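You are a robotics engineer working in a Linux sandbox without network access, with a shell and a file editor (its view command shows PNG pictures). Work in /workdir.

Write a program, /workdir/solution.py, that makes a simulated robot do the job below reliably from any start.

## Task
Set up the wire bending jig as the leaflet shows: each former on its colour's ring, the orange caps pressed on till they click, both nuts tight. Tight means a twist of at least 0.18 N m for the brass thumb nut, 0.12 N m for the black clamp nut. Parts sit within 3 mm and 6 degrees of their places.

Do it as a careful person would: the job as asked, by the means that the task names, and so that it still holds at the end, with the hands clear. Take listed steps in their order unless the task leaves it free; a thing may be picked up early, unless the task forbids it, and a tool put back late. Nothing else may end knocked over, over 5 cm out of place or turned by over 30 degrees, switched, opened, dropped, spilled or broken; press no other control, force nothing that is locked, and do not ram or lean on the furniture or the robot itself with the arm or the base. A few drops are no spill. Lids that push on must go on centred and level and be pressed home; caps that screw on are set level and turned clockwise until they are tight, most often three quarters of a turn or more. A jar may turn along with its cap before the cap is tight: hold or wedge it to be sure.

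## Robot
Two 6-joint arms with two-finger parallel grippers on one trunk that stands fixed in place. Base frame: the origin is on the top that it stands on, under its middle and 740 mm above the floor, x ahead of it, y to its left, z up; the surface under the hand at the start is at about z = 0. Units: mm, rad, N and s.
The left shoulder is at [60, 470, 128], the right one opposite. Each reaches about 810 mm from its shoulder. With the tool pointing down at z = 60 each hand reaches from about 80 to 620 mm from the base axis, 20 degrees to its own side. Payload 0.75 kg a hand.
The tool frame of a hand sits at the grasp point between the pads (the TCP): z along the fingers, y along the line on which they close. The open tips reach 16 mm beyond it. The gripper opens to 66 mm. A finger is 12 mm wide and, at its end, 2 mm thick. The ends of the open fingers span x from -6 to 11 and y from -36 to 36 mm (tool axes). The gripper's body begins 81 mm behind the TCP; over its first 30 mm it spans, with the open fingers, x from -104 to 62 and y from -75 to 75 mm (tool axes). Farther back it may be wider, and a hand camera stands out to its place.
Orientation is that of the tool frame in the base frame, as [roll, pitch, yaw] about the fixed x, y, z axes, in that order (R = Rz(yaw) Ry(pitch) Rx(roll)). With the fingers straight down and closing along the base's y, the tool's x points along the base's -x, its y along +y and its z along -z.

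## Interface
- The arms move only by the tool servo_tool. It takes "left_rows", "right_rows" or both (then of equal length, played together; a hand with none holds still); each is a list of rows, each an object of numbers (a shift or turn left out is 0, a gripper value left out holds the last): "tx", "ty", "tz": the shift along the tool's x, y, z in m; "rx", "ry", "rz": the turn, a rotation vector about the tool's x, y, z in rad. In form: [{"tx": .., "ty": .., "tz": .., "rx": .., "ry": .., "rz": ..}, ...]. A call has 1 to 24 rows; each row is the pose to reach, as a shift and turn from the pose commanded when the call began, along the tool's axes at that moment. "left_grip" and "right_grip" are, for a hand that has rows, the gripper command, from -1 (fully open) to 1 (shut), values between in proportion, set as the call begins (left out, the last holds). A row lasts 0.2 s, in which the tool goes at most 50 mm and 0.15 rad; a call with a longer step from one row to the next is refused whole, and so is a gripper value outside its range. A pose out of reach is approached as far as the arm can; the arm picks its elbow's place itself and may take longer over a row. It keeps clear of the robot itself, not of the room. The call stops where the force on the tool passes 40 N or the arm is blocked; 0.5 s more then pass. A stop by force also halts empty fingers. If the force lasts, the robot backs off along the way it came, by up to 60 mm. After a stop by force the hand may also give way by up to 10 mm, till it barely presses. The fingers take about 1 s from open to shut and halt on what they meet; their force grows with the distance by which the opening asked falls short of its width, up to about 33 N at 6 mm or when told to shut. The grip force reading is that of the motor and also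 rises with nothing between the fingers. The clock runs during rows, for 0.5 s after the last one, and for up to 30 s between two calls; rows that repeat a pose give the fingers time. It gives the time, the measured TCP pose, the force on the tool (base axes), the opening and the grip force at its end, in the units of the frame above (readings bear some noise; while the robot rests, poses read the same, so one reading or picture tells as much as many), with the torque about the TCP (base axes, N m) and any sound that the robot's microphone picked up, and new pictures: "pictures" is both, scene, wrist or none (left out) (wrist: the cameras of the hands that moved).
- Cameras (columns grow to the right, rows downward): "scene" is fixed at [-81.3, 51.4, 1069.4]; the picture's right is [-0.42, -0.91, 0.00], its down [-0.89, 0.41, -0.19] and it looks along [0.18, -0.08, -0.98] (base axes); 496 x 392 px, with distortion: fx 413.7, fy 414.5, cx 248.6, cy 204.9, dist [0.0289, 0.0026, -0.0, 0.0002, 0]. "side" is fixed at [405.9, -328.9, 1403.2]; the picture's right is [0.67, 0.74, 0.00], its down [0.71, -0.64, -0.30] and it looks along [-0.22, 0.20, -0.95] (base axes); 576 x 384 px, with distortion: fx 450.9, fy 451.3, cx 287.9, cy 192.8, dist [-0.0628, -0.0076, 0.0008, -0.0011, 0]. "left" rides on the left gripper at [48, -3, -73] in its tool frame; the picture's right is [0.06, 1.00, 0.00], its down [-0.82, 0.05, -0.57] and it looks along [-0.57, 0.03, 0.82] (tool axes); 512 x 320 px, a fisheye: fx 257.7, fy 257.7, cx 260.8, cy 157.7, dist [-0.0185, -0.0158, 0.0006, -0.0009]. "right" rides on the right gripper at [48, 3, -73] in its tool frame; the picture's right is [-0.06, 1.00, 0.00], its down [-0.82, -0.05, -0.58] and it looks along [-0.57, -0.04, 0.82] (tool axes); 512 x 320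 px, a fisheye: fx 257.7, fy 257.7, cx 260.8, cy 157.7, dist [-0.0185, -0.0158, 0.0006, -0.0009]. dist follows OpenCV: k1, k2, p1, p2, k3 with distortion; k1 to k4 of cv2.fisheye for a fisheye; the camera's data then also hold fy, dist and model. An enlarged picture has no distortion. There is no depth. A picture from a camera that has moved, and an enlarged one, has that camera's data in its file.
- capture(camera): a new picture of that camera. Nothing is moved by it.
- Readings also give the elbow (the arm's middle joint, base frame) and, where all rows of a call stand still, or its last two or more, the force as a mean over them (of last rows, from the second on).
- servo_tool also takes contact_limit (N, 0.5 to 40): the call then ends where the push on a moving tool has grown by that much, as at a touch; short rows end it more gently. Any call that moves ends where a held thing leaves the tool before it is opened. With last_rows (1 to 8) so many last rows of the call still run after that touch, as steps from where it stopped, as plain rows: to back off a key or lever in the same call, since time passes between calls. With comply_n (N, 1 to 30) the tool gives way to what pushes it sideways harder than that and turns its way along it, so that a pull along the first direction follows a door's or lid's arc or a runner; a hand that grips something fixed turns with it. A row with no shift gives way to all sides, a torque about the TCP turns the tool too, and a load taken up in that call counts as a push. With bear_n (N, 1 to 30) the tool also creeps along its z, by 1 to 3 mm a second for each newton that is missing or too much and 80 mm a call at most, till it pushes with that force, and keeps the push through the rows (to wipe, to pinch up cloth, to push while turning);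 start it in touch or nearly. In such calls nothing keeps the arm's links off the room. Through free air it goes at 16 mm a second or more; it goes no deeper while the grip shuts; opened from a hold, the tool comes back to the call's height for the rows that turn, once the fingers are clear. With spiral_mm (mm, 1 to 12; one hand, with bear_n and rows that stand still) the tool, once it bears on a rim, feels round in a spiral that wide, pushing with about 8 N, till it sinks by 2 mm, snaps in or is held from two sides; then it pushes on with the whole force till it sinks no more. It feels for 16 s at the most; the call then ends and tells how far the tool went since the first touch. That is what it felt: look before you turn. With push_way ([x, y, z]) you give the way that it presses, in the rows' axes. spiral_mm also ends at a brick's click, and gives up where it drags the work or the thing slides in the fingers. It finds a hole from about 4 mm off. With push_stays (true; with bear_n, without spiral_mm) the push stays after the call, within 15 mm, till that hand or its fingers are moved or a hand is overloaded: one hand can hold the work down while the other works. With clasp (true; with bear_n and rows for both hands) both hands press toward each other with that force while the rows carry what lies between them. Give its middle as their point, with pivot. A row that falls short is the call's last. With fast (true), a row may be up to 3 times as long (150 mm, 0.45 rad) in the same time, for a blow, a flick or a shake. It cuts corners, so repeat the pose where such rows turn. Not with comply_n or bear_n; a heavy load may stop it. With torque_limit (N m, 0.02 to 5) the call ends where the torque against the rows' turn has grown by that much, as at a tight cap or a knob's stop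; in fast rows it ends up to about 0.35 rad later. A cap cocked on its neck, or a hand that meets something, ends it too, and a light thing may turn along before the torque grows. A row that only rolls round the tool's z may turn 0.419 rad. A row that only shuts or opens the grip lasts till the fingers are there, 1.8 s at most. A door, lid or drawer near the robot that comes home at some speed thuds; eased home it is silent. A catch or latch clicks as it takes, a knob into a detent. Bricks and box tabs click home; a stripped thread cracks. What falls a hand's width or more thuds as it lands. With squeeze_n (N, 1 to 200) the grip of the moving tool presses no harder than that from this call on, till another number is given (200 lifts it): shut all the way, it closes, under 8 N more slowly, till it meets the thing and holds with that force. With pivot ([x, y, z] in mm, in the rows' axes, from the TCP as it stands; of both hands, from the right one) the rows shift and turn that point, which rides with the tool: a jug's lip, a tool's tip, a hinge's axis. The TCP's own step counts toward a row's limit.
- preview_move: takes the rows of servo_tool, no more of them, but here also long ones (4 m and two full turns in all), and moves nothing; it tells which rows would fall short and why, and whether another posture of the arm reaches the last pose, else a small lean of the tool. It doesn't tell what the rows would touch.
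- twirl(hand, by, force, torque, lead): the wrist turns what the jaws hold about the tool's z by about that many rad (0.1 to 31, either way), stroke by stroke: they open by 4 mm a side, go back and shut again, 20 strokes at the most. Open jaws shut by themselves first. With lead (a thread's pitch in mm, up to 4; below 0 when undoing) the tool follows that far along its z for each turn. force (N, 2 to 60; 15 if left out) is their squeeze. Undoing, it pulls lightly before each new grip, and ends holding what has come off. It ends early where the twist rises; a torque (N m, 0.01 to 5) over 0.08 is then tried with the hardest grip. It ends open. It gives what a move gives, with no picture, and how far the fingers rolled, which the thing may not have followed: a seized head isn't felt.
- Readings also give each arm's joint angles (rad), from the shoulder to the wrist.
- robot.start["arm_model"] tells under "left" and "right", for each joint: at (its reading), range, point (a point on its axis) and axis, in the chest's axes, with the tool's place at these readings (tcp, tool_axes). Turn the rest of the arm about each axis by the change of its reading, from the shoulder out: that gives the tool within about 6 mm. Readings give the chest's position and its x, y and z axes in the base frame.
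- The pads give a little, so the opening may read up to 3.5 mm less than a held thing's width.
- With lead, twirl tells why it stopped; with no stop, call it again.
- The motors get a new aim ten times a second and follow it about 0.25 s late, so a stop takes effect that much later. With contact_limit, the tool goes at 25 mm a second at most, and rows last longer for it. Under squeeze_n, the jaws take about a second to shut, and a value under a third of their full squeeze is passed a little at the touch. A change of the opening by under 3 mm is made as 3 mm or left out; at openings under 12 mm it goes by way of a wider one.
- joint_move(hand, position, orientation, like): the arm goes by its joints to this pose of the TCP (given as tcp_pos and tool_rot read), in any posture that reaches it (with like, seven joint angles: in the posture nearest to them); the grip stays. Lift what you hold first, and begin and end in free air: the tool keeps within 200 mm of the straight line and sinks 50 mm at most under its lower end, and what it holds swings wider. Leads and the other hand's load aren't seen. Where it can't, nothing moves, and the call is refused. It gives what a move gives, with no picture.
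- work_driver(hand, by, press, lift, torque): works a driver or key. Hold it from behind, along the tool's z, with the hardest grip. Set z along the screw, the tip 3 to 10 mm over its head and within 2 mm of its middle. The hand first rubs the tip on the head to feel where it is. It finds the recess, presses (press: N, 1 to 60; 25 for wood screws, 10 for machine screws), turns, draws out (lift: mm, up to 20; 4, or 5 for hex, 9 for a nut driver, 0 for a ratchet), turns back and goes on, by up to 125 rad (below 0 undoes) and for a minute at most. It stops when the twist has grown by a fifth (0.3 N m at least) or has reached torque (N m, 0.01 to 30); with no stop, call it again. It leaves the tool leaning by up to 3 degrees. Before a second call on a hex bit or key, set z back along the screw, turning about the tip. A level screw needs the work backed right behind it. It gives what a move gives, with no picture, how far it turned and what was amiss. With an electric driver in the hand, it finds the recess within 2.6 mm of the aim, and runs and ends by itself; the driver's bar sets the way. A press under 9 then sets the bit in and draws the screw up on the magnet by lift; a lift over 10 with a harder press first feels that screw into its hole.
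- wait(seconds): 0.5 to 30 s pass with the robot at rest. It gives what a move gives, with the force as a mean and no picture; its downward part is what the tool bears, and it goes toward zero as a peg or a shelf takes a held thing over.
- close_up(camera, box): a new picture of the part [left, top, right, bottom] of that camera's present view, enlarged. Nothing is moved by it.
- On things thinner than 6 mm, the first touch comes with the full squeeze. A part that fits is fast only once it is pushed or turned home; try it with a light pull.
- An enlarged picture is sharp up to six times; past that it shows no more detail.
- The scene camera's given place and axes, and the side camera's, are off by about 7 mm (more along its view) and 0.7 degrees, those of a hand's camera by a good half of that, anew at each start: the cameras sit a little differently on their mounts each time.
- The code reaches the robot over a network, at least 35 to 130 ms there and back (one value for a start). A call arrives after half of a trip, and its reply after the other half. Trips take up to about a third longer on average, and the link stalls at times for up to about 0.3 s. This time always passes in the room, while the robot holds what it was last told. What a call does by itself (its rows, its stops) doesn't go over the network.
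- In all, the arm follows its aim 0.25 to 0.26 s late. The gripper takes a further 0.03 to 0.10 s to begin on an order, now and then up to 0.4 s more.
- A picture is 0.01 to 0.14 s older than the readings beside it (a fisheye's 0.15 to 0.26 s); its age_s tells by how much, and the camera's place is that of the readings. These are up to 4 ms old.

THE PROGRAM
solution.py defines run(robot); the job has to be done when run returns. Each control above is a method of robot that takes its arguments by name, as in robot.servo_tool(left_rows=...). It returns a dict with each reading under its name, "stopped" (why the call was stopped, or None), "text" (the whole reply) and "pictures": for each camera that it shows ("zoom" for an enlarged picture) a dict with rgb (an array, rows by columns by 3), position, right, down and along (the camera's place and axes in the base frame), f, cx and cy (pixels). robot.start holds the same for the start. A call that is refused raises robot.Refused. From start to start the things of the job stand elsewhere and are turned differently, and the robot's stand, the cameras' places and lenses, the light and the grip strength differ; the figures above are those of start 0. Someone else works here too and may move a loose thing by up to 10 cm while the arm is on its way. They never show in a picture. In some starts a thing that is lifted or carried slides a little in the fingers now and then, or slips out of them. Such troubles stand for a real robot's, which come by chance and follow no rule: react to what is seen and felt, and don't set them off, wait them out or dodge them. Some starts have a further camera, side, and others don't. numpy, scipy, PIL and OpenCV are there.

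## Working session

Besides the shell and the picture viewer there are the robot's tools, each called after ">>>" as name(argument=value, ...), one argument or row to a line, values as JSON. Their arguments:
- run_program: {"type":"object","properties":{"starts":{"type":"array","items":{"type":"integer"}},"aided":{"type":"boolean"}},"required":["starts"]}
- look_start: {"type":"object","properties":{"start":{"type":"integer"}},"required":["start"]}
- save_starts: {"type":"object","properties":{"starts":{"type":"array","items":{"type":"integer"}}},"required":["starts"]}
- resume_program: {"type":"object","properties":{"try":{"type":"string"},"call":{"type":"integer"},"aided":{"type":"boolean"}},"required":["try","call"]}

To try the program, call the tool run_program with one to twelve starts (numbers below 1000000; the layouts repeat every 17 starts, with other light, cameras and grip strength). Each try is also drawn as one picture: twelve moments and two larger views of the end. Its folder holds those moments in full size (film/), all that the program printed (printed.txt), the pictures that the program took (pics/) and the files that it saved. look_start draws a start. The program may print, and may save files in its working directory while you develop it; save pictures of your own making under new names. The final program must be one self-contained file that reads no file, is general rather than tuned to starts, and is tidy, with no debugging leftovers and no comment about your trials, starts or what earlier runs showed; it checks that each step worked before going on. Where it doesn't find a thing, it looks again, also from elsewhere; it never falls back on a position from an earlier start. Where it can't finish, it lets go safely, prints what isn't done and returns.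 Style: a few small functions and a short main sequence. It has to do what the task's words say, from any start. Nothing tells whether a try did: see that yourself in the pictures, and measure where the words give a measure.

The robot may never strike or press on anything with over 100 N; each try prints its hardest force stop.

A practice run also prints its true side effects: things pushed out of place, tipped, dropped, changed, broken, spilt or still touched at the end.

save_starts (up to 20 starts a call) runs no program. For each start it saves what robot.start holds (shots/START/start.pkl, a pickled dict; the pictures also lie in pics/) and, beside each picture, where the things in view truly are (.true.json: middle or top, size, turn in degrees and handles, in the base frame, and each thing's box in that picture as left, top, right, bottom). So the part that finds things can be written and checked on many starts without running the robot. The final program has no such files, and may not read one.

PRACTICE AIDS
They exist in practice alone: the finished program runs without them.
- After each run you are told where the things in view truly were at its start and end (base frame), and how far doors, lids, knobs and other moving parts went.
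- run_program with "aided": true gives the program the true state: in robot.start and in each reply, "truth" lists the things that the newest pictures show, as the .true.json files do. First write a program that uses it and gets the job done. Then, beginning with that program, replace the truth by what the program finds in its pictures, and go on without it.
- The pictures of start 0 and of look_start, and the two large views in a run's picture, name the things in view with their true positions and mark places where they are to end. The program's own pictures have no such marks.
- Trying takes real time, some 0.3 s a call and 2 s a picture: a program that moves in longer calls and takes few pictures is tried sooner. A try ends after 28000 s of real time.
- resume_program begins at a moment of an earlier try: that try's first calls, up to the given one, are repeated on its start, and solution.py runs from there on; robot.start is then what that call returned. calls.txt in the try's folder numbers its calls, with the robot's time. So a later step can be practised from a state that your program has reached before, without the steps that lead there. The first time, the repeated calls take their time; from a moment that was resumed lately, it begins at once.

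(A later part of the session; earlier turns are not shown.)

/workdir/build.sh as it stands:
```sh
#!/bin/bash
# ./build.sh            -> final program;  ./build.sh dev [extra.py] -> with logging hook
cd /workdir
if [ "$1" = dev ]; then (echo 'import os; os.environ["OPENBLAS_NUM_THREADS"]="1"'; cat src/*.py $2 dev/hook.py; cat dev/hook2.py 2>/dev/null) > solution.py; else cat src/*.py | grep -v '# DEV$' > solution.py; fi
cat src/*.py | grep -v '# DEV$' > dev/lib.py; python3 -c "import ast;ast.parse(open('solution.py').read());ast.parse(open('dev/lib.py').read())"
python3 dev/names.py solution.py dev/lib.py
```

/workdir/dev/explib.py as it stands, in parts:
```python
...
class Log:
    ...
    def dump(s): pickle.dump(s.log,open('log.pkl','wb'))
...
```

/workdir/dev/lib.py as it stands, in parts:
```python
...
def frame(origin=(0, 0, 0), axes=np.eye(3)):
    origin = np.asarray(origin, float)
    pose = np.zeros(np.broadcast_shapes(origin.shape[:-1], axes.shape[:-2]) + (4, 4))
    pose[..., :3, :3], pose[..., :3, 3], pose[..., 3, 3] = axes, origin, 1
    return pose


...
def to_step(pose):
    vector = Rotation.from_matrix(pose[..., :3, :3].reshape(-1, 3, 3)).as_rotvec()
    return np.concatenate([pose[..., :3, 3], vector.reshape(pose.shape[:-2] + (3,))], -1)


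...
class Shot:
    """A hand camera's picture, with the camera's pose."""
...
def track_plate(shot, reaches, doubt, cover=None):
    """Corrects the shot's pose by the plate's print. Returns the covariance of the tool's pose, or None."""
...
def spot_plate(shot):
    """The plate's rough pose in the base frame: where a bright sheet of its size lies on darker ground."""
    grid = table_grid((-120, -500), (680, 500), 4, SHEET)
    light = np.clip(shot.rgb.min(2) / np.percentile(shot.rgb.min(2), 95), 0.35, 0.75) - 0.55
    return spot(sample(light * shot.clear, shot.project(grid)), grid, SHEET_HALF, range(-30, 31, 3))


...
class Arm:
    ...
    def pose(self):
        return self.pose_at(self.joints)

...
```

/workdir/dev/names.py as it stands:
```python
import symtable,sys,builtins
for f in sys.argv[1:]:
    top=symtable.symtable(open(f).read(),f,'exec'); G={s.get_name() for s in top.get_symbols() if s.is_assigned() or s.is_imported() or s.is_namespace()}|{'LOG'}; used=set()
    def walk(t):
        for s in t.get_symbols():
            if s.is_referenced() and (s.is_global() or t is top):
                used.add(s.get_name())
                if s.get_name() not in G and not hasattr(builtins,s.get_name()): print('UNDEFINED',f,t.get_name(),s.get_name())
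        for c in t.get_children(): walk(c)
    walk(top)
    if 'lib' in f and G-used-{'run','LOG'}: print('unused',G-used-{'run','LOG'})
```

```bash
cd /workdir; cat dev/hook.py; echo ------; cat dev/hook2.py; echo ------; cat dev/logs.py; cat dev/g.sh; cat dev/sum.py
```

```text
# ---- dev hook
import pickle as _pk, time as _t, traceback as _tb, os as _os
cv2.setNumThreads(1)
class _Log:
    def __init__(s,robot):
        s.robot=robot; s.start=robot.start; s.Refused=robot.Refused; s.n=0; s.t=0; s.truth=robot.start.get('truth'); s.f=open('log.pkl','wb'); s.txt=open('dev.txt','w'); s.tag=''; s.k=0
        s.put('start',{a:b for a,b in robot.start.items() if a!='pictures'})
    def put(s,kind,d): _pk.dump((kind,s.n,s.tag,d),s.f); s.f.flush()
    def __getattr__(s,n):
        def f(**k):
            r=getattr(s.robot,n)(**k); s.n+=1; s.t=r.get('t',s.t)
            if r.get('truth') and r['pictures']: s.truth=r['truth']
            s.put('call',(n,k,{a:b for a,b in r.items() if a!='pictures'}))
            ex=[l for l in r['text'].split('\n') if not l.startswith(('head pan','left_','right_','chest','t:','left joints','right joints','hardest','stops so')) and 'times; it has' not in l and l.strip()]
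            if (ex and n not in('capture','close_up')) or r['stopped']: D('  >>',n,r['stopped'],ex)
            return r
        return f
def D(*a):
    with np.printoptions(precision=2,suppress=True,linewidth=250):
        print(f'[{LOG.n} {LOG.t:.0f}s #{LOG.k}]',*[round(float(x),2) if isinstance(x,(float,np.floating)) else x for x in a],file=LOG.txt,flush=True)
_look=Arm.look
def _lk(self,place=None,width=0.):
    s=_look(self,place,width); LOG.k+=1
    LOG.put('shot',dict(k=LOG.k,data={**s.data,'rgb':cv2.imencode('.png',s.data['rgb'],[cv2.IMWRITE_PNG_COMPRESSION,1])[1]},tool=s.tool,mount=s.mount,gap=s.gap,white=self.white,arm=self.name,place=place,truth=LOG.truth))
    return s
Arm.look=_lk
_tp=track_plate
def track_plate(shot,*a,**k):
    b=shot.tool; r=_tp(shot,*a,**k); D('plate',None if r is None else np.sqrt(np.trace(r[:3,:3])),to_step(inv(b)@shot.tool)*[1,1,1,57,57,57]); LOG.put('tracked',(LOG.k,shot.pose)); return r
_fm=fit_mount
def fit_mount(shots):
    m=_fm(shots); D('mount',None if m is None else to_step(inv(shots[0].mount)@m)*[1,1,1,57,57,57]); return m
_run=run
def run(robot):
    global LOG
    LOG=_Log(robot); t0=_t.time()
    try: _run(LOG)
    except Exception: D(_tb.format_exc()); print('CRASH',_tb.format_exc()[-400:])
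    print('real',round(_t.time()-t0),'cpu',round(_t.process_time()),'pics',LOG.k)
------
def S(p): return to_step(p)*[1,1,1,57.3,57.3,57.3]
def TRUE(part):
    if not LOG.truth: return D('part',part.kind.name,part.place,round(np.degrees(angle(part.pose[:3,2],Z))),part.score)
    C=np.array([t['centre'] for t in LOG.truth if 'plate' in t['name']][0])*[1,1,0]
    t=min(LOG.truth,key=lambda t:norm(t['centre']-C-part.place)+999*(t['name']!=part.kind.name))
    D('part',part.kind.name,part.place,round(np.degrees(angle(part.pose[:3,2],Z))),part.score,'TRUE',*((t['centre']-C,t.get('tilt',0)) if t['name']==part.kind.name else ()))
_sv=note_parts
def note_parts(bench,shots,places,kinds):
    LOG.put('sv2',(LOG.k,len(shots),places,bench.fixed)); _sv(bench,shots,places,kinds); D('survey',[(p.kind.name[:6],*p.place[:2].round().astype(int).tolist(),round(float(p.score),2)) for p in bench.parts if not p.placed],'hints',[(p.kind.name[:6],*p.place[:2].round().astype(int).tolist(),round(float(p.score),2)) for p in bench.hints])
_lc=locate
def locate(kind,shots,place,grounds):
    r=_lc(kind,shots,place,grounds); LOG.put('located',(LOG.k,len(shots),kind.name,place,grounds,r))
    return r
def _wrap(name,after=None,before=None,cls=None):
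    f=getattr(cls,name) if cls else globals()[name]
    def g(*a,**k):
        if before: before(*a,**k)
        r=f(*a,**k)
        if after: after(r,*a,**k)
        return r
    if cls: setattr(cls,name,g)
    else: globals()[name]=g
def _b(bench,kind,seat): LOG.tag=kind.name; D('=====',kind.name)
_wrap('fit_part',before=_b)
_wrap('find',lambda r,*a:r and TRUE(r))
_wrap('resight',lambda r,arm,part,spread:D('resight',r[1],(r[0]-part.pose)[:3,3]))
def _a(r,bench,journey,failed):
    arm,hold=r; part=journey.part; t=part.pose@hold
    D('grasp',arm.name,'strain',bench.strain(arm,t[None],part.kind.width(hold),[part])[0],'lean',np.degrees(angle(t[:3,2],-Z)),'slant',np.degrees(angle(hold[:3,2],-Z)),'own',own_room(arm,arm.joints_for(t)[None],arm.gap)[0])
_wrap('approach',_a)
_wrap('grasp',lambda r,arm,part,hold:D('gripped',arm.gap,part.kind.width(hold),S(inv(part.pose@hold)@arm.pose)))
def _c(r,bench,journey,arm,_):
    goal,hold=r; t=goal@hold
    D('goal',goal[:3,3],goal[:3,2],'lean',np.degrees(angle(t[:3,2],-Z)),'strain',bench.strain(arm,t[None],journey.part.kind.width(hold),[journey.part])[0],'miss',arm.miss(t),'elbow',arm.joints[2])
_wrap('carry',_c)
_wrap('stroke',lambda r,s:D('stroke',r,s.height,np.median(s.idle)),cls=Spanner)
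_wrap('settle',lambda r,arm,pose,tol:r or D('UNSETTLED',arm.miss(pose),arm.gap),cls=Arm)
def _dump(bench,journey,failed):
    LOG.put('bench',dict(arms=[{k:v for k,v in a.__dict__.items() if k not in('robot','reply')} for a in bench.arms],fixed=bench.fixed,
      parts=[(p.kind.name,p.pose,p.score,p.inspected,p.placed) for p in bench.parts],index=bench.parts.index(journey.part),seat=journey.seat,failed=failed))
_wrap('approach',before=_dump)
_play=Arm.play
def _pl(self,path,gap=None,**k):
    q,a=self.joints,self.aim
    try: _play(self,path,gap,**k)
    finally: LOG.put('play',(self.name,q,a,np.array(path)[-4:],len(path),self.joints,gap,k,self.gap))
Arm.play=_pl
_fp=fit_part
def fit_part(bench,kind,seat):
    try: _fp(bench,kind,seat)
    except Setback as e: print('GIVEN UP',e); D('GIVEN UP',e)
_wrap('inspect',lambda r,bench,part:merit(r)>.27 or D('notthere',part.kind.name[:12],part.place.round(),r.score))
------
import pickle,sys,cv2,numpy as np
sys.path.insert(0,'/workdir/dev')
import lib
def stream(run):
    with open(f'/workdir/runs/{run}/log.pkl','rb') as f:
        while True:
            try: yield pickle.load(f)
            except (EOFError,pickle.UnpicklingError): return
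def mk(d):
    data={**d['data'],'rgb':cv2.imdecode(d['data']['rgb'],1)}
    s=lib.Shot(data,d['tool'],d['mount'],d['gap'],d['white']); s.k=d['k']; s.arm=d['arm']; s.place=d['place']; s.truth=d['truth']; s.tag=d['tag']; s.n=d['n']
    if 'tracked' in d: s.pose=d['tracked']
    return s
def raw(run):
    out={};start=None
    for kind,n,tag,d in stream(run):
        if kind=='start': start=d
        if kind=='shot': d['tag']=tag; d['n']=n; out[d['k']]=d
        if kind=='tracked' and d[0] in out: out[d[0]]['tracked']=d[1]
    return start,out
def shots(run,pred=lambda d:True):
    start,out=raw(run)
    return start,[mk(d) for d in out.values() if pred(d)]
def centre(start):
    C=np.array([t['centre'] for t in start['truth'] if 'plate' in t['name']][0],float); C[2]=0; return C
SET=(1,2,5,7,8,9,11,12,13,15,16,21)
def sset(n,pred=lambda d:True):
    st,rw,arms=pickle.load(open(f'/workdir/dev/set/{n}.pkl','rb')); st['arms']=arms
    return st,[mk(d) for d in rw.values() if pred(d)]
def offline_bench(n):
    st,sh=sset(n,lambda d:d['tag'] in('survey','cal') and d['place'] is None and (d['tag']=='survey' or 'tracked' in d))
    arms=[]
    for nm in('left','right'): a=lib.Arm.__new__(lib.Arm); a.__dict__=st['arms'][nm]; arms.append(a)
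    b=lib.Bench(arms,lib.fixtures(arms))
    L=lib.spot_off_table([s for s in sh if s.tag=='cal'],(110,-320),(290,320),0,(10,210))
    b.fixed.append((L@lib.frame([-10,0,0])@lib.turn(.5*lib.Y)@lib.frame([100,0,150]),np.array([100,212,160]),0)); b.L=L
    S=[s for s in sh if s.tag=='survey']
    for a in arms: b.mats[a.side]=(lib.spot_off_table([s for s in S if s.arm==a.name],(-120,340*a.side-160),(200,340*a.side+160),10,lib.MAT_HALF),np.array([*lib.MAT_HALF,10]),0)
    return st,S,b
KN={k.name:k for k in lib.KINDS}
def benches(run):
    for kind,n,tag,d in stream(run):
        if kind!='bench': continue
        arms=[]
        for x in d['arms']: a=lib.Arm.__new__(lib.Arm); a.__dict__=x; arms.append(a)
        b=lib.Bench(arms,d['fixed']+list(d.get('mats',{}).values()),[lib.Part(KN[p[0]],*p[1:]) for p in d['parts']])
        yield n,b,lib.Journey(b,b.parts[d['index']],d['seat']),d['failed']
#!/bin/bash
# g.sh RUN PATTERN BEFORE AFTER WIDTH
sed -E 's/ +/ /g; s/\[ /[/g; s/ \]/]/g' /workdir/runs/$1/dev.txt | grep -vE "every row|head pan" | grep -B${3:-0} -A${4:-0} -E "$2" | cut -c1-${5:-150}
import sys,re,glob,collections,numpy as np
for d in sorted(glob.glob(f'/workdir/runs/{sys.argv[1]}_*')):
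    T=open(d+'/dev.txt').read()
    f=lambda p:[float(x) for x in re.findall(p,T)]
    heard=collections.Counter(re.findall(r"heard: ([^']*)",T))
    other=collections.Counter(re.sub(r'[\d.]+','#',x)[:60] for x in re.findall(r">> servo_tool None \[['\"](?!heard|the \w+ tool went)([^\]]*)",T))
    print(d[-3:].strip('t'),'tw',[x for x in f(r'stroke (-?[\d.]+)') if x],'seek',T.count('SEEK'),'uns',T.count('UNSETT'),'min res %.2f hold %.2f part %.2f'%(min(f(r'resight ([\d.]+)')),min(f(r'\] hold ([\d.]+)')),min(f(r'\] part .*?\] \d+ ([\d.]+)'))),
      'riv %.2f'%max(f(r'\] rival (-?[\d.]+)')),'noplate',T.count('plate None'),dict(heard),dict(other),re.findall(r'\[(\d+) \S+ (#\d+)\] SETBACK (.{12})',T))
```

```bash
cd /workdir; cat src/b_sight.py
```

```text
# ---------------------------------------------------------------- pictures

ANY, GREY = (-99, 999), (-1, 0.26)
BLACK, STEEL = (ANY, GREY, (-1, 0.45)), (ANY, GREY, ANY)
GOLD, TABLE_COLOUR = ((31, 75), (0.48, 2), ANY), ((95, 180), (0.1, 0.45), ANY)
TIP = np.array([2.6, 0.0, 16.0])
FINGER_END = np.array([(8.66, 7.15, -16), (5, 1.43, 0), (5, -0.07, 0), (-5, -0.07, 0), (-10.38, 1.38, -16)])
FINGER_OUTLINE = np.array([(-28, 3.5, -66), (-5.5, -0.4, 0.5), (5.3, -0.4, 0.5), (5.3, 1.9, 0.5), (15, 16, -40),
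                           (24, 15, -52), (25, 27, -53), (10, 45, -80), (-20, 5, -90)])


def both_fingers(points, gap):
    """Points given from one fingertip, as they lie on each finger in the tool frame."""
    return [(points + TIP + gap / 2 * Y) * [1, side, 1] for side in (1, -1)]


def along_line(corners, fractions):
    return np.concatenate([a + np.outer(fractions, b - a) for a, b in zip(corners, corners[1:])])


def sample(image, pixels):
    """The image's values at an array of pixel places."""
    flat = np.float32(pixels).reshape(-1, 2)
    padded = np.resize(flat, (len(flat) // 512 + 1, 512, 2))
    values = cv2.remap(image, padded, None, cv2.INTER_LINEAR, borderMode=cv2.BORDER_REPLICATE)
    return values.reshape((-1,) + image.shape[2:])[:len(flat)].reshape(pixels.shape[:-1] + image.shape[2:])


class Shot:
    """A hand camera's picture, with the camera's pose."""

    def __init__(self, data, tool, mount, gap, white):
        self.data, self.pose, self.mount, self.gap = data, tool @ mount, mount, gap
        self.rgb = np.float32(data["rgb"] / (255 * white))
        self.fisheye = data.get("model") == "fisheye"
        self.middle = np.array([data["cx"], data["cy"]])

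    @property
    def tool(self):
        return self.pose @ inv(self.mount)

    def pixels(self, points):
        """Where points given in the camera's frame show."""
        if self.fisheye:
            off = norm(points[..., :2], axis=-1) + 1e-9
            bearing = np.minimum(np.arctan2(off, points[..., 2]), 1.5)
            scale = bearing * np.polyval([*self.data["dist"][::-1], 1], bearing ** 2) / off
        else:
            scale = 1 / np.maximum(points[..., 2], 1)
        return self.middle + self.data["f"] * scale[..., None] * points[..., :2]

    def project(self, points):
        return self.pixels(apply(inv(self.pose), points))

    @cached_property
    def clear(self):
        """1 where the view is blocked neither by the fingers nor by the picture's rim."""
        mask = np.zeros(self.rgb.shape[:2], np.float32)
        mask[3:-3, 3:-3] = 1
        if self.fisheye:
            mask *= cv2.circle(np.zeros_like(mask), tuple(map(int, self.middle)), 250, 1, -1)
        for outline in both_fingers(FINGER_OUTLINE, self.gap):
            points = along_line(np.vstack([outline, outline[:1]]), np.arange(8) / 8)
            cv2.fillPoly(mask, [np.int32(self.pixels(apply(inv(self.mount), points)))], 0)
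        return cv2.erode(mask, np.ones((5, 5)))

    @cached_property
    def smooth(self):
        return cv2.GaussianBlur(self.rgb, (0, 0), 0.6 if self.fisheye else 1.0)

    @cached_property
    def hsv(self):
        hue, saturation, value = cv2.split(cv2.cvtColor(self.smooth, cv2.COLOR_RGB2HSV))
        return (hue + 40) % 360 - 40, saturation * value / (value + 0.05), value

    def likeness(self, colour):
        """From 0 to 1, how well each pixel lies in these ranges of hue, saturation and value.

        The table's dull green doesn't pass for grey, except on steel, which mirrors it.
        """
        inside = np.prod([np.clip(0.5 + np.minimum(channel - low, high - channel) / blur, 0, 1)
                          for channel, (low, high), blur in zip(self.hsv, colour, (8, 0.1, 0.2))], 0)
        table = self.likeness(TABLE_COLOUR) if colour[1] == GREY else 0
        return np.maximum(inside, table) if colour == STEEL else inside * (1 - table)

    def shows(self, pixels):
        return sample(self.clear, pixels) > 0.9

    def covered(self, bodies):
        """1 where one of these clouds of points hides the view."""
        mask = np.zeros_like(self.clear)
        for points in bodies:
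            cv2.fillConvexPoly(mask, cv2.convexHull(np.int32(self.project(points))), 1)
        return cv2.dilate(mask, np.ones((5, 5)))

    def across(self, pose, points, tangents):
        """For edge points of a body at a pose: pixels, edge normals and their response to a move of the body."""
        moved = inv(self.pose) @ pose @ to_pose(np.vstack([np.zeros(6), 1e-4 * np.eye(6)]))
        pixels = self.pixels(apply(moved, points))
        normals = unit(self.pixels(apply(moved[0], points + 0.1 * tangents)) - pixels[0])[:, ::-1] * [1, -1]
        return pixels[0], normals, dot(pixels[1:] - pixels[0], normals).T / 1e-4


def profiles(image, pixels, normals, offsets):
    """The image's values across each edge point, averaged a little along the edge."""
    lines = pixels[:, None] + offsets[:, None] * normals[:, None]
    return sum(sample(image, lines + side * normals[:, None, ::-1] * [1, -1]) for side in (-1.2, 0, 1.2)) / 3


def peaks(response, offsets):
    """The offset and height of each row's peak; a peak at the row's end has no height."""
    rows, best = np.arange(len(response)), response.argmax(1)
    inner = np.clip(best, 1, len(offsets) - 2)
    before, at, after = (response[rows, inner + k] for k in (-1, 0, 1))
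    shift = np.clip(0.5 * (before - after) / np.minimum(before - 2 * at + after, -1e-9), -1, 1)
    return offsets[inner] + shift * (offsets[1] - offsets[0]), at * (best == inner)


def brightening(image, pixels, normals, reach, lines=False):
    """The offset and strength of the steepest rise (for lines: the deepest dip) across each edge point."""
    offsets = np.arange(-reach - 3, reach + 3.01, 0.5)
    values = profiles(image, pixels, normals, offsets)
    response = np.where(np.reshape(lines, (-1, 1)), 7.5 * ndimage.gaussian_filter1d(values, 2.5, order=2),
                        2 * ndimage.gaussian_filter1d(values, 1.5, order=1))
    return peaks(response[:, 6:-6], offsets[6:-6])


@lru_cache
def sheet_marks():
    """Points on the sheet's border (sort 0), rings (1) and printed wire (2), with their tangents."""
    marks = []
    for out in (X, -X, Y, -Y):
        side = np.cross(Z, out)
        reach, length = abs(out[:2]) @ SHEET_HALF, abs(side[:2]) @ SHEET_HALF
        marks += [(reach * out + s * side, side, 0) for s in np.arange(3 - length, length - 2, 3)]
    for x, y, radius in RINGS.values():
        for out, side in product(heading(np.arange(0, 2 * np.pi, 3 / radius)), (1, -1)):
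            marks.append(([x, y, 0] + (radius + 2.1 * side) * out, side * np.cross(out, Z), 1))
    for wire in PRINTED_WIRE:
        run = np.r_[0, np.cumsum(norm(np.diff(wire, axis=0), axis=1))]
        curve = CubicSpline(run, np.c_[wire, 0 * run])
        marks += [(curve(s), unit(curve(s, 1)), 2) for s in np.arange(0, run[-1], 2)]
    points, tangents, sorts = map(np.array, zip(*marks))
    return points + SHEET * Z, tangents, sorts


def track_plate(shot, reaches, doubt, cover=None):
    """Corrects the shot's pose by the plate's print. Returns the covariance of the tool's pose, or None."""
    points, tangents, sorts = sheet_marks()
    image = shot.rgb.min(2) / np.percentile(shot.rgb.min(2), 95)
    visible = shot.clear if cover is None else shot.clear * (1 - cover)
    tool = believed = shot.tool
    nearness = np.minimum(170 / norm(points - shot.pose[:3, 3], axis=1), 1) ** np.where(sorts == 0, 5, 1)
    points, tangents = apply(inv(tool), points), rotate(inv(tool), tangents)
    prior = np.diag(np.repeat([0.3, 60], 3) ** 2) / doubt ** 2
    for reach in reaches:
        pixels, normals, slopes = shot.across(tool, points, tangents)
        misses, strength = brightening(image, pixels, normals, reach, sorts == 2)
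        seen = (sample(visible, pixels) > 0.9) & ((sorts == 0) | (reach < 10))
        used = seen & (strength > 0.025) & (sample(visible, pixels + misses[:, None] * normals) > 0.9)
        step, information = robust_step(slopes[used], misses[used], np.geomspace(reach, max(0.3, reach / 12), 7),
                                        prior, to_step(inv(tool) @ believed), nearness[used])
        tool = tool @ to_pose(step)
    agreeing = (abs(slopes @ step - misses)[used] < 0.8).sum()
    if agreeing < max(70, 0.45 * seen.sum()):
        return None
    shot.pose = believed @ inv(tool) @ shot.pose
    return 0.5 ** 2 * inv(information + 1e-6 * np.eye(6))


def table_grid(low, high, pitch, height):
    xs, ys = (np.arange(a, b, pitch) for a, b in zip(low, high))
    return np.stack(np.broadcast_arrays(xs[:, None], ys, float(height)), -1)


def from_above(shots, images, grid):
    """The pictures laid onto a level grid and averaged, the steeper views counting for more."""
    total, weights = 0, 1e-9
    for shot, image in zip(shots, images):
        pixels = shot.project(grid)
        weight = shot.shows(pixels) * unit(shot.pose[:3, 3] - grid)[..., 2] ** 6
        total, weights = total + weight * sample(image, pixels), weights + weight
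    return total / weights, weights > 0.02


def spot(view, grid, half, yaws):
    """The pose of the rectangle inside which a view from above is most positive, and round which most negative."""
    cells, yaws = table_grid((-220, -220), (221, 221), grid[1, 0, 0] - grid[0, 0, 0], 0), np.radians(yaws)
    outside = ((abs(rotate(turn(-yaw * Z), cells)[..., :2]) - half).max(-1) for yaw in yaws)
    matches = np.array([cv2.filter2D(view, -1, np.interp(out, (-2, 2, 12, 16), (1, -1, -1, 0)),
                                     borderType=cv2.BORDER_CONSTANT) for out in outside])
    k, i, j = np.unravel_index(matches.argmax(), matches.shape)
    return frame(grid[i, j] * [1, 1, 0]) @ turn(yaws[k] * Z)


def spot_plate(shot):
    """The plate's rough pose in the base frame: where a bright sheet of its size lies on darker ground."""
    grid = table_grid((-120, -500), (680, 500), 4, SHEET)
    light = np.clip(shot.rgb.min(2) / np.percentile(shot.rgb.min(2), 95), 0.35, 0.75) - 0.55
    return spot(sample(light * shot.clear, shot.project(grid)), grid, SHEET_HALF, range(-30, 31, 3))


def sheet_colour(shot):
    """The tint that the white sheet has in this camera."""
    pixels = shot.project(table_grid(-SHEET_HALF + 5, SHEET_HALF - 4, 5, SHEET))
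    colours = sample(np.float32(shot.data["rgb"]), pixels)[shot.shows(pixels)]
    colours = colours[colours.max(1) <= max(245, np.percentile(colours.max(1), 30))]
    return np.median(colours / (colours.mean(1, keepdims=True) + 1e-6), 0)


def fit_mount(shots):
    """The camera's pose in the tool frame, from the outline of the fingertips; None if it doesn't show."""
    change = np.eye(4)
    prior = np.diag(np.repeat([0.05, 1500], 3) ** 2)
    for reach in (60, 50, 35, 20, 10, 5, 3, 3):
        found = []
        for shot in shots:
            image = np.log(shot.rgb.mean(2) + 0.15)
            for outline, side in zip(both_fingers(FINGER_END, shot.gap), (1, -1)):
                long_edges = np.repeat([True, False, True, True], 12)
                points = along_line(outline, np.linspace(0.12, 0.88, 12))[long_edges]
                tangents = side * np.repeat(unit(outline[:-1] - outline[1:]), 12, 0)[long_edges]
                pixels, normals, slopes = shot.across(shot.tool @ change, points, tangents)
                misses, strength = brightening(image, pixels, normals, reach)
                found.append(np.c_[slopes, misses][strength > 0.03])
        found = np.vstack(found)
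        step, _ = robust_step(found[:, :6], found[:, 6], np.geomspace(reach, reach / 4, 6), prior, -to_step(change))
        change = change @ to_pose(step)
    agreeing = (abs(found[:, :6] @ step - found[:, 6]) < 1.5).sum()
    return inv(change) @ shots[0].mount if agreeing > 40 * len(shots) else None
```

```bash
cd /workdir; cat src/c_parts.py; ls runs/025_start104 runs/025_start104/pics | head -40; cut -c1-200 runs/025_start104/calls.txt | tail -8
```

```text
# ---------------------------------------------------------------- finding parts

SMOOTH, CREASE, GROOVE, HOLE, OUTLINE = range(5)
EDGE_WORTH = np.array([0, 0.7, 0.6, 1.0, 1.0])


def ring(radius, z, first, second, out, sort, count):
    """Edge points round the axis. The two faces' normals and the way out are given as (outward, upward)."""
    return [(radius * way + z * Z, np.cross(Z, way), *(r * way + up * Z for r, up in (first, second, out)), sort)
            for way in heading(circle(count))]


def turned(profile, holes, bevel=0.0, groove=0.0):
    """The edges of a round part, from its profile going up and its holes' rims, all as (radius, z)."""
    corners = np.array([(0, profile[0][1]), *profile, (0, profile[-1][1])], float)
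    normals = unit(np.diff(corners, axis=0))[:, ::-1] * [1, -1]
    edges = [edge for r, z in holes for edge in ring(r, z, (0, z), (0, z), (-1, 0), HOLE, 16)]
    for corner, below, above in zip(profile, normals, normals[1:]):
        out, sort = below + above, CREASE if below @ above < 0.72 else SMOOTH
        edges += ring(*(corner - bevel * (1 - below @ above) * out), below, above, out, sort, 32)
    radius, ways = corners[:, 0].max(), heading(np.arange(33) * np.pi / 16)
    low, high = corners[corners[:, 0] == radius, 1]
    edges += [(radius * unit(a + b) + z * Z, Z, a, b, a + b, SMOOTH)
              for a, b in zip(ways, ways[1:]) for z in np.linspace(low + 1.5, high - 1.5, 6) if abs(z) >= groove]
    for z in (groove, -groove) if groove else ():
        edges += ring(radius, z, (1, 0), (1, 0), (0, -z), GROOVE, 20)
    return [np.array(column) for column in zip(*edges)]


def slotted(half, bevel=0.3):
    """The edges of a block with a slot in its top."""
    edges = []
    for (a, b, along), s, t in product(((X, Y, Z), (Y, Z, X), (Z, X, Y)), (1, -1), (1, -1)):
        edges += [((s * a + t * b + f * along) * (half - bevel), along, s * a, t * b, s * a + t * b, CREASE)
                  for f in np.linspace(-0.8, 0.8, 2 * round(along @ half / 4))]
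    for s, t, f in product((1, -1), (1, -1), np.linspace(0.2, 0.85, 4)):
        edges.append((s * X + (t * Y + f * Z) * half, Z, t * Y, t * Y, -s * X, HOLE))
        edges.append((s * X + (t * f * Y + Z) * half, Y, Z, Z, -s * X, HOLE))
    return [np.array(column) for column in zip(*edges)]


@dataclass(eq=False)
class Kind:
    """A sort of part. Its frame lies in its middle, with z pointing up once it is in place.

    It is looked for first on one side of the plate. Level is how high it sits over the sheet, and pin is the top
    of what takes it. A nut has the pitch of its thread and the torque at which it is tight.
    """
    name: str
    side: int
    colour: tuple
    edges: list
    seats: list
    level: float
    pin: float
    pitch: float = 0.0
    torque: float = 0.0

    @cached_property
    def half(self):
        return self.edges[0].max(0)

    def seated(self, seat):
        return frame([*seat, SHEET + 0.6 + self.level + self.half[2]])

    def width(self, holds):
        """Its width between the fingers."""
        return 2 * (self.half[abs(holds[..., :3, 1]).argmax(-1)])


def former(colour, radius, hue, saturation):
    edges = turned([(radius, -10), (radius, 10)], [(3.2, 10), (4.8, -10)], bevel=0.25)
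    return Kind(colour + " former", RIGHT, (hue, (saturation, 2), ANY), edges, [RINGS[colour][:2]], level=0, pin=16)


CLAMP_NUT = Kind("black clamp nut", RIGHT, BLACK,
                 turned([(8, -7.5), (12.1, -5), (12.1, 7.5)], [(3.2, 7.5), (3.2, -7.5)]),
                 [STUD], level=5.3, pin=21, pitch=1.0, torque=0.12)
GUIDE = Kind("slotted wire guide", RIGHT, BLACK, slotted(np.array([13, 7, 16])), [SOCKET], level=0, pin=9)
ROLLER = Kind("steel roller", LEFT, STEEL,
              turned([(12.4, -7), (13, -6), (13, 6), (12.4, 7)], [(5.25, 7), (5.25, -7)], groove=2),
              AXLES, level=0, pin=23)
CAP = Kind("orange axle cap", LEFT, ((10, 39), (0.55, 2), ANY),
           turned([(8.9, -7.5), (8.9, 4.1), (4.4, 7.5)], [(3.2, -6.8)], bevel=0.2), AXLES, level=15, pin=23)
FORMERS = [former("purple", 9.5, (250, 295), 0.25), former("blue", 12.5, (210, 246), 0.3),
           former("green", 15.5, (118, 155), 0.37), former("yellow", 19, (43, 66), 0.45),
           former("red", 23, (-12, 13), 0.35)]
SPOOL = Kind("gold wire spool", LEFT, (ANY, GREY, (0.25, 2)),
             turned([(27, -15), (27, 15)], [(4.5, 15), (4.5, -15)], groove=12.5), [SPINDLE], level=0, pin=54)
DISC = Kind("brown brake disc", LEFT, ((8, 29), (0.22, 0.9), ANY),
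            turned([(17, -5), (17, 5)], [(4.5, 5), (4.5, -5)]), [SPINDLE], level=30, pin=54)
THUMB_NUT = Kind("brass thumb nut", LEFT, GOLD,
                 turned([(9, -7.5), (14.6, -3), (14.6, 7.5)], [(4.15, 7.5), (4.15, -7.5)]),
                 [SPINDLE], level=39.8, pin=54, pitch=1.25, torque=0.18)
THREAD_TURNS = 6
KINDS = [CLAMP_NUT, GUIDE, ROLLER, CAP, *FORMERS, SPOOL, DISC, THUMB_NUT]


@dataclass(eq=False)
class Part:
    kind: Kind
    pose: np.ndarray
    score: float = 0.0
    inspected: bool = False
    placed: bool = False

    @property
    def place(self):
        return self.pose[:3, 3]

    @property
    def points(self):
        return apply(self.pose, self.kind.edges[0])


def seek_edges(kind, shot, image, poses, reach):
    """For each pose and edge point: its response to a move, how far off it is seen, how clearly, and its worth."""
    points, tangents, first, second, outs, sorts = kind.edges
    sight = apply(inv(poses), shot.pose[None, :3, 3]) - points
    facing, also = dot(sight, first) > 0, dot(sight, second) > 0
    sorts = np.where(facing != also, OUTLINE, sorts * facing * ((sorts != GROOVE) | (reach < 2.2)))
    which, edge = np.nonzero(sorts)
    sight, sort = unit(sight[which, edge]), sorts[which, edge]
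    normals = np.cross(sight, tangents[edge])
    squareness = np.minimum(4 * np.minimum(dot(sight, first[edge]), dot(sight, second[edge])), 1)
    worth = EDGE_WORTH[sort] * norm(normals, axis=1) * np.where(sort == OUTLINE, 1, squareness)
    normals = unit(normals * dot(normals, outs[edge])[:, None])
    levers, normals = rotate(poses[which], np.stack([points[edge], normals], 1)).swapaxes(0, 1)
    pixels, beside = shot.project(poses[which, :3, 3] + levers + np.array([0 * normals, normals]))
    offsets = np.linspace(-1.35, 1.35, 23) * reach
    values = sample(image, pixels[:, None] + offsets[:, None] * (beside - pixels)[:, None])
    inner, outer, within, beyond = values[:, 1:-3, :3], values[:, 3:-1, :3], values[:, :-4, 3], values[:, 4:, 3]
    change = (outer - inner) / ((outer + inner) @ np.float32([0.015] * 3) + 0.02)[..., None]
    sort, grey = sort[:, None], kind.colour[1] == GREY
    contrast = abs(change) @ np.float32([1 / 3] * 3)
    fitting = within * np.select([sort == OUTLINE, sort == CREASE], [1 - (0.15 if grey else 0.7) * beyond, beyond], 1)
    nearness = 1 / (1 + 0.4 * (offsets[2:-2] / reach) ** 2)
    misses, clearness = peaks(fitting * nearness * contrast / (1 + contrast), offsets[2:-2])
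    found = np.zeros(sorts.shape + (9,))
    found[which, edge] = np.c_[normals, np.cross(levers, normals), misses, clearness, worth * shot.shows(pixels)]
    return found


def fit(kind, shots, poses, stages, spread, slack, lenience=0.0):
    """Draws guessed poses onto a part's edges, keeping fewer at each stage. Returns the poses and scores, best first.

    A guess may be off by spread (three shifts, three turns). Each picture may be off by slack, and by more
    along its line of sight.
    """
    images = [np.dstack([shot.smooth, np.maximum(shot.likeness(kind.colour), lenience) * shot.clear])
              for shot in shots]
    vague = [0.2 * (shot.pose[:3, 3] - poses[0, :3, 3]) / kind.half[0] for shot in shots]
    prior = inv(block_diag(np.diag(np.square(spread)), *(slack ** 2 * np.eye(3) + np.outer(v, v) for v in vague)))
    moved = np.zeros((len(poses), len(prior)))
    for reach, keep in stages:
        shifts = moved[:, 6:].reshape(len(poses), -1, 3).swapaxes(0, 1)
        found = np.stack([seek_edges(kind, shot, image, frame(shift) @ poses, reach)
                          for shot, image, shift in zip(shots, images, shifts)], 1)
        own = (np.eye(len(shots))[:, None, :, None] * found[..., None, :3]).reshape(found.shape[:3] + (-1,))
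        found = np.concatenate([found[..., 6:], found[..., :6], own], -1).reshape(len(poses), -1, 3 + len(prior))
        found = np.take_along_axis(found, np.argsort(-found[..., 2:3], 1)[:, :(found[..., 2] > 0).sum(1).max() + 1], 1)
        misses, clearness, worth, slopes = found[..., 0], found[..., 1], found[..., 2], found[..., 3:]
        weights = worth * (clearness * 3 / reach) ** 2
        step, _ = robust_step(slopes, misses, reach * np.array([1.5, 0.8, 0.5, 0.35]), prior, -moved, weights)
        near = np.exp(-((dot(slopes, step[:, None]) - misses) / (0.3 * reach)) ** 2)
        scores = dot(worth, clearness * near) / np.sqrt(60 * len(shots) * (worth.sum(1) + 5))
        poses = frame(poses[:, :3, 3] + step[:, :3], (turn(step[:, 3:6]) @ poses)[:, :3, :3])
        best = np.argsort(-scores)[:keep]
        poses, scores, moved = poses[best], scores[best], (moved + step)[best]
    return poses, scores


def depth(kind, poses):
    """How far the part reaches down from its middle."""
    return -(poses[..., 2, :3] @ kind.edges[0].T).min(-1)


def attitudes(kind, tilts):
    """Ways in which a part may be turned, about 30 degrees apart."""
    leans = [tilt * way for tilt in np.radians(tilts)
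             for way in heading(np.arange(0, 6.2, 0.55 / max(np.sin(tilt), 0.01)))]
    spins = np.arange(0, np.pi, np.pi / 6 if kind is GUIDE else np.pi)
    return (turn(leans)[:, None] @ turn(np.outer(spins, Z))).reshape(-1, 4, 4)


def guesses(kind, place, turns, grounds):
    """Poses in which a part may lie about there, on ground of one of these heights."""
    steady = turns[(turns[:, 2, 2] > 0.99) | (kind is ROLLER) & (abs(turns[:, 2, 2]) < 0.01)]
    poses = np.concatenate([turns, *(frame(5 * way) @ steady for way in heading(circle(5)))])
    poses = frame([*place[:2], 0] + depth(kind, poses)[:, None] * Z) @ poses
    return np.concatenate([frame(height * Z) @ poses for height in grounds])


def glimpse(kind, shots, place, grounds):
    """The rough pose of a part that may lie about there, and how well it matches these wide views."""
    rim = place + norm(kind.half) * heading(circle(6))
    shots = sorted(shots, key=lambda shot: norm(shot.pose[:3, 3] - place) - 40 * shot.shows(shot.project(rim)).sum())
    shots = [shot for shot in shots if shot.shows(shot.project(place))][:3] or shots[:1]
    poses = guesses(kind, place, attitudes(kind, (0, 30, 90, 180) if kind is CAP else (0, 30, 90)), grounds)
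    poses, scores = fit(kind, shots, poses, ((6, 16), (4.5, 6), (3.5, 3), (3, 1)), [6, 6, 4, 0.3, 0.3, 0.3], 1.2)
    return poses[0], scores[0]


def locate(kind, shots, place, grounds):
    """The pose of a part that lies about there, and how well it matches these close views."""
    turns, spread = attitudes(kind, range(0, 181, 30)), np.array([10, 10, 10, 1, 1, 1])
    poses = guesses(kind, place, turns, grounds)
    poses, _ = fit(kind, shots, poses, ((7, 40), (5, 20), (3.5, 10), (2.5, 5)), spread / 2, 0.7)
    poses = np.concatenate([poses, frame(poses[0, :3, 3]) @ turns])
    poses, _ = fit(kind, shots, poses, ((3.5, 30), (2.5, 12), (2, 4)), spread / 5, 0.7)
    flipped = frame(np.outer([-3, 0, 3], Z)) @ turn(np.pi * X)
    poses = np.concatenate([poses, poses[0] @ flipped])
    poses, scores = fit(kind, shots, poses, ((2, 7), (1.5, 7), (1.2, 7)), spread / 5, 0.7)
    pose = poses[np.argmax(scores + 0.006 * poses[:, 2, 2])]
    up = pose[2, :3]
    levelling = turn(np.cross(up[2] * Z, up) * (abs(up[2]) > 0.993))
    return pose @ levelling @ spin(np.pi * (kind in (ROLLER, SPOOL, DISC) and up[2] < 0), X), scores[0]


def patches(shots, images, grid, free, radius, bonus=0.0):
    """Where on the free ground these images show a bright patch of about this radius, clearest first."""
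    view, seen = from_above(shots, images, grid)
    weight, size = 1.0 * (seen & free), radius / (grid[1, 0, 0] - grid[0, 0, 0])
    total, share = (ndimage.gaussian_filter(layer * weight, size / 2) for layer in (view + bonus, 1))
    patch = total / (share + 1e-6)
    patch = np.where(weight, patch, np.median(patch[weight == weight.max()]))
    around = [ndimage.shift(patch, 1.8 * size * way[:2], order=0, mode="nearest") for way in heading(circle(16))]
    salience = (patch - np.percentile(around, 80, axis=0)) * weight
    tops = (salience == ndimage.maximum_filter(salience, 9)) & (salience > 0.1)
    return list(grid[tops][np.argsort(-salience[tops])[:9]])


def likely_places(kind, shots, grid, free, bare):
    """Where a patch of the part's colour and size shows.

    A roller shows its dark hole or its shining rim, and the spool a white flange or its wire.
    """
    top, radius = grid + (5 + 1.4 * kind.half[2]) * Z, kind.half[0]
    if kind.colour[1] != GREY:
        return patches(shots, [shot.likeness(kind.colour) for shot in shots], top, free, radius)
    light = [np.log(shot.smooth.min(2) + 0.1) for shot in shots]
    dark = [-np.log(shot.smooth.max(2) + 0.1) for shot in shots]
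    if kind is SPOOL:
        gold = [shot.likeness(GOLD) for shot in shots]
        return patches(shots, light, top, free, radius) + patches(shots, gold, grid + 45 * Z, free, 18)
    if kind is ROLLER:
        return patches(shots, dark, grid + 19 * Z, free, 5) + patches(shots, light, grid + 29 * Z, free, 8)
    off_table, _ = from_above(shots, [1 - shot.likeness(TABLE_COLOUR) for shot in shots], grid + 12 * Z)
    return patches(shots, dark, top, free, radius, 0.5 * bare * off_table)


runs/025_start104:
calls.txt
film
film.png
pics
printed.txt
solution.py

runs/025_start104/pics:
000_left.json
000_left.png
000_right.json
000_right.png
000_scene.json
000_scene.png
000_side.json
000_side.png
004_left.json
004_left.png
006_left.json
006_left.png
009_zoom.json
009_zoom.png
011_zoom.json
011_zoom.png
013_left.json
013_left.png
016_left.json
016_left.png
018_left.json
018_left.png
021_left.json
021_left.png
023_left.json
023_left.png
026_left.json
026_left.png
028_left.json
028_left.png
030_left.json
25 37.9 s capture
26 42.6 s servo_tool
27 46.1 s servo_tool
28 46.2 s capture
29 48.5 s servo_tool
30 48.6 s capture
31 51.0 s servo_tool
32 55.3 s servo_tool
```

```bash
cd /workdir; cat runs/025_start104/printed.txt; cat runs/025_start104/pics/000_right.json; echo; cat runs/025_start104/pics/000_left.json; echo; cat runs/025_start104/calls.txt | head -33 | tr '\n' ';'
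```

```text
Stopped: the right arm did not get where it was sent. Not fitted: black clamp nut, slotted wire guide, steel roller, steel roller, steel roller, orange axle cap, orange axle cap, orange axle cap, purple former, blue former, green former, yellow former, red former, gold wire spool, brown brake disc, brass thumb nut
{"position": [294.8, -78.8, 290.5], "right": [0.0482, 0.9986, -0.0204], "down": [0.8253, -0.0283, 0.5639], "along": [0.5626, -0.044, -0.8256], "f": 257.7, "cx": 260.8, "cy": 157.7, "fy": 257.7, "dist": [-0.0185, -0.0158, 0.0006, -0.0009], "model": "fisheye", "age_s": 0.189}
{"position": [254.5, 180.4, 349.6], "right": [-0.0584, 0.9982, 0.0148], "down": [0.8242, 0.0399, 0.5649], "along": [0.5633, 0.0452, -0.825], "f": 257.7, "cx": 260.8, "cy": 157.7, "fy": 257.7, "dist": [-0.0185, -0.0158, 0.0006, -0.0009], "model": "fisheye", "age_s": 0.173}
1 3.7 s servo_tool;2 6.5 s servo_tool;3 6.6 s capture;4 9.2 s servo_tool;5 9.3 s capture;6 11.8 s servo_tool;7 11.9 s close_up;8 13.4 s servo_tool;9 13.5 s close_up;10 15.6 s servo_tool;11 15.7 s capture;12 18.3 s servo_tool;13 18.6 s capture;14 21.9 s servo_tool;15 22.0 s capture;16 25.3 s servo_tool;17 25.4 s capture;18 29.4 s servo_tool;19 29.5 s capture;20 33.2 s servo_tool;21 33.3 s capture;22 35.6 s servo_tool;23 35.7 s capture;24 37.8 s servo_tool;25 37.9 s capture;26 42.6 s servo_tool;27 46.1 s servo_tool;28 46.2 s capture;29 48.5 s servo_tool;30 48.6 s capture;31 51.0 s servo_tool;32 55.3 s servo_tool;
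```

View /workdir/runs/025_start104/film.png

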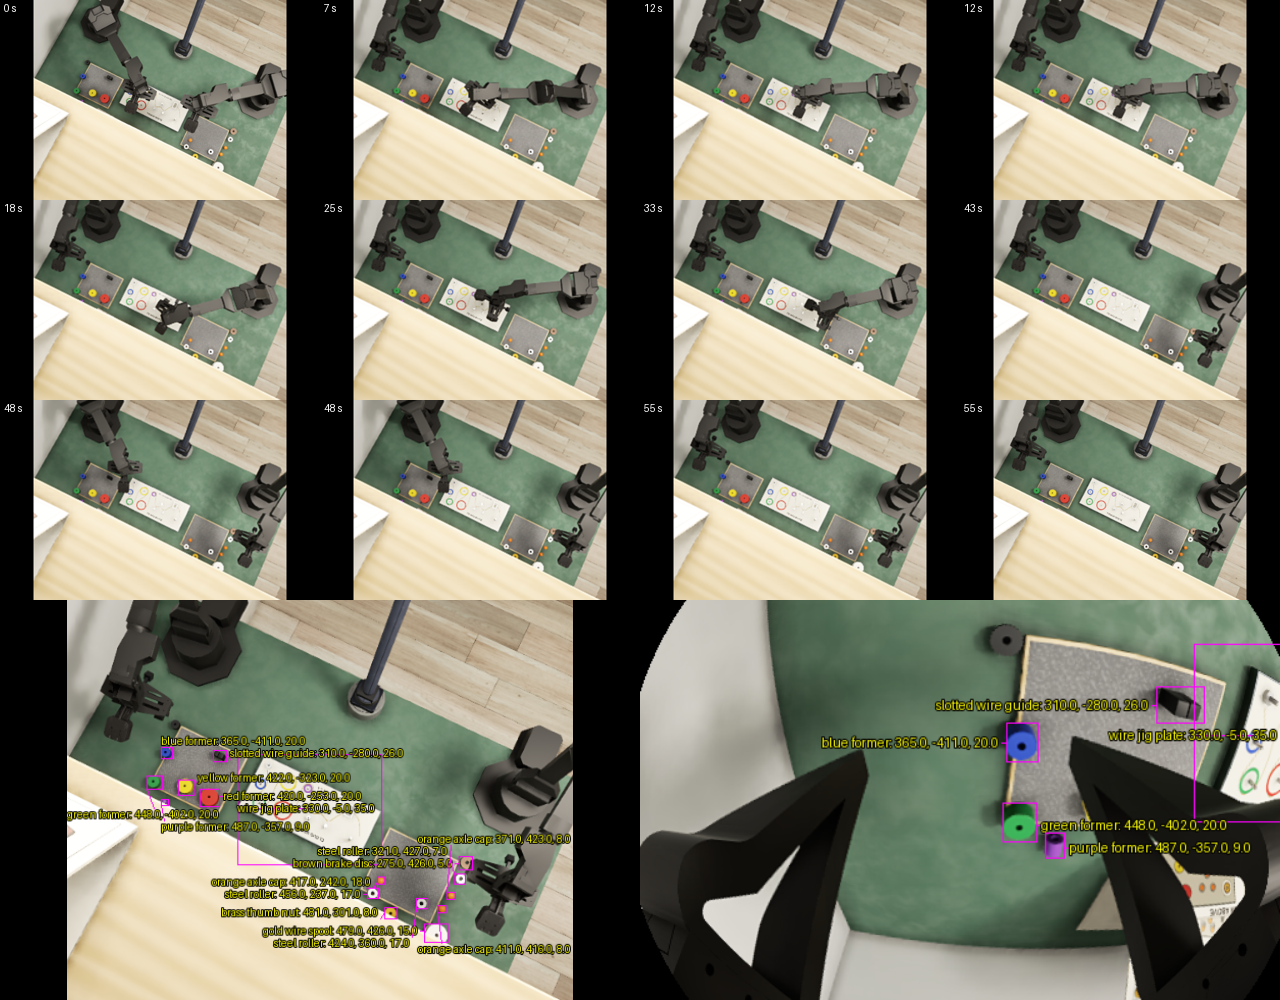

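```bash
cd /workdir; ls runs/025_start104/pics | tail -8; cat runs/025_start104/pics/03[1-9]*.json; ls runs/025_start104/film
```

```text
028_left.json
028_left.png
030_left.json
030_left.png
034_right.json
034_right.png
037_right.json
037_right.png
{"position": [264.6, -115.4, 283.5], "right": [-0.2426, 0.9698, -0.0248], "down": [0.9208, 0.2382, 0.3088], "along": [0.3054, 0.0521, -0.9508], "f": 257.7, "cx": 260.8, "cy": 157.7, "fy": 257.7, "dist": [-0.0185, -0.0158, 0.0006, -0.0009], "model": "fisheye", "age_s": 0.187}{"position": [225.9, -193.3, 284.5], "right": [-0.2426, 0.97, -0.0189], "down": [0.9189, 0.236, 0.316], "along": [0.311, 0.0592, -0.9485], "f": 257.7, "cx": 260.8, "cy": 157.7, "fy": 257.7, "dist": [-0.0185, -0.0158, 0.0006, -0.0009], "model": "fisheye", "age_s": 0.176}00_0s.png
01_7s.png
02_12s.png
03_12s.png
04_18s.png
05_25s.png
06_33s.png
07_43s.png
08_48s.png
09_48s.png
10_55s.png
11_55s.png
```

```bash
cd /workdir; python3 -c "
import cv2,numpy as np
P='runs/025_start104/pics/'
ims=[cv2.imread(P+n+'.png') for n in ('004_left','006_left','034_right','037_right')]
cv2.imwrite('dev/v.png',np.vstack([np.hstack(ims[:2]),np.hstack(ims[2:])]))"; ./build.sh dev; cp solution.py /tmp/dev025.py
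```

```text
(no output)
```

View /workdir/dev/v.png

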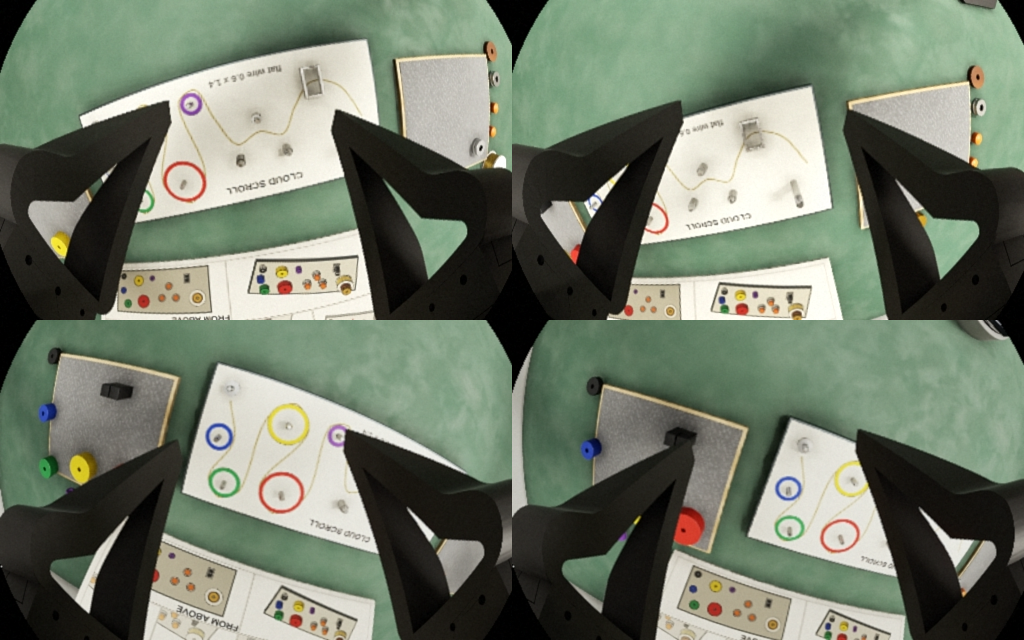

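```bash
cd /workdir/dev; cat > fp.py <<'E'
import json,cv2,numpy as np,glob,sys,os
import lib; from lib import *
np.set_printoptions(precision=2,suppress=True,linewidth=200)
MOUNT={'left':([48,-3,-73],[0.06,1,0],[-.82,.05,-.57],[-.57,.03,.82]),'right':([48,3,-73],[-0.06,1,0],[-.82,-.05,-.58],[-.57,-.04,.82])}
def load(p):
    d=json.load(open(p+'.json')); d['rgb']=cv2.imread(p+'.png')[:,:,::-1]
    nm='left' if p.endswith('left') else 'right'; m=MOUNT[nm]
    mount=frame(m[0],Rotation.from_matrix(np.array(m[1:]).T).as_matrix())
    cam=frame(d['position'],Rotation.from_matrix(np.c_[d['right'],d['down'],d['along']]).as_matrix())
    return Shot(d,cam@inv(mount),mount,66,np.ones(3))
if __name__=='__main__':
  for n in ('004_left','006_left','034_right','037_right'):
    s=load('/workdir/runs/025_start104/pics/'+n); p=spot_plate(s); s.pose=inv(p)@s.pose; b=s.pose.copy()
    c=track_plate(s,(25,25,15,15,8,4,3,2,2),30)
    print(n,to_step(p)*[1,1,1,57,57,57],c is not None,to_step(inv(b)@s.pose)*[1,1,1,57,57,57])
E
python3 fp.py
```

```text
004_left [320. 100.   0.   0.   0.   0.] False [ 0. -0.  0.  0.  0. -0.]
006_left [316. -12.   0.   0.   0.   0.] True [ -8.74 -12.13  -0.36  -1.85   2.16   0.12]
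034_right [552.   -40.     0.     0.     0.    -8.95] False [-0.  0. -0. -0.  0. -0.]
037_right [ 544.   -120.      0.      0.      0.     -8.95] False [ 0. -0.  0.  0.  0.  0.]
```

```bash
cd /workdir/dev; cat > fp2.py <<'E'
from fp import *
import pickle
files=[]
for r in sorted(glob.glob('/workdir/runs/0*')):
    js=sorted(glob.glob(r+'/pics/0[0-6]*_left.json')+glob.glob(r+'/pics/0[0-6]*_right.json'))
    for j in js:
        d=json.load(open(j))
        if os.path.exists(j[:-5]+'.png') and 270<d['position'][2]<300 and abs(d['along'][0]-.3)<.05 and d['along'][2]<-.93: files.append(j[:-5])
print(len(files), len({f.split('/')[3].split('start')[1] for f in files}))
import collections
print(collections.Counter(f.split('/')[3][:3] for f in files))
pickle.dump(files,open('fpfiles.pkl','wb'))
E
python3 fp2.py; ls /workdir/shots | tr '\n' ' '; df -h /workdir | tail -1
```

```text
231 61
Counter({'015': 30, '025': 26, '018': 24, '020': 24, '021': 19, '022': 19, '023': 13, '008': 12, '024': 12, '014': 11, '009': 8, '013': 8, '017': 8, '012': 6, '016': 5, '019': 4, '007': 2})
0 1 10 1000 11 12 123456 13 14 15 16 17 2 21 3 34 38 4 5 5003 6 7 77777 8 9 999999 /dev/vda        252G   12G   70G  15% /
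```

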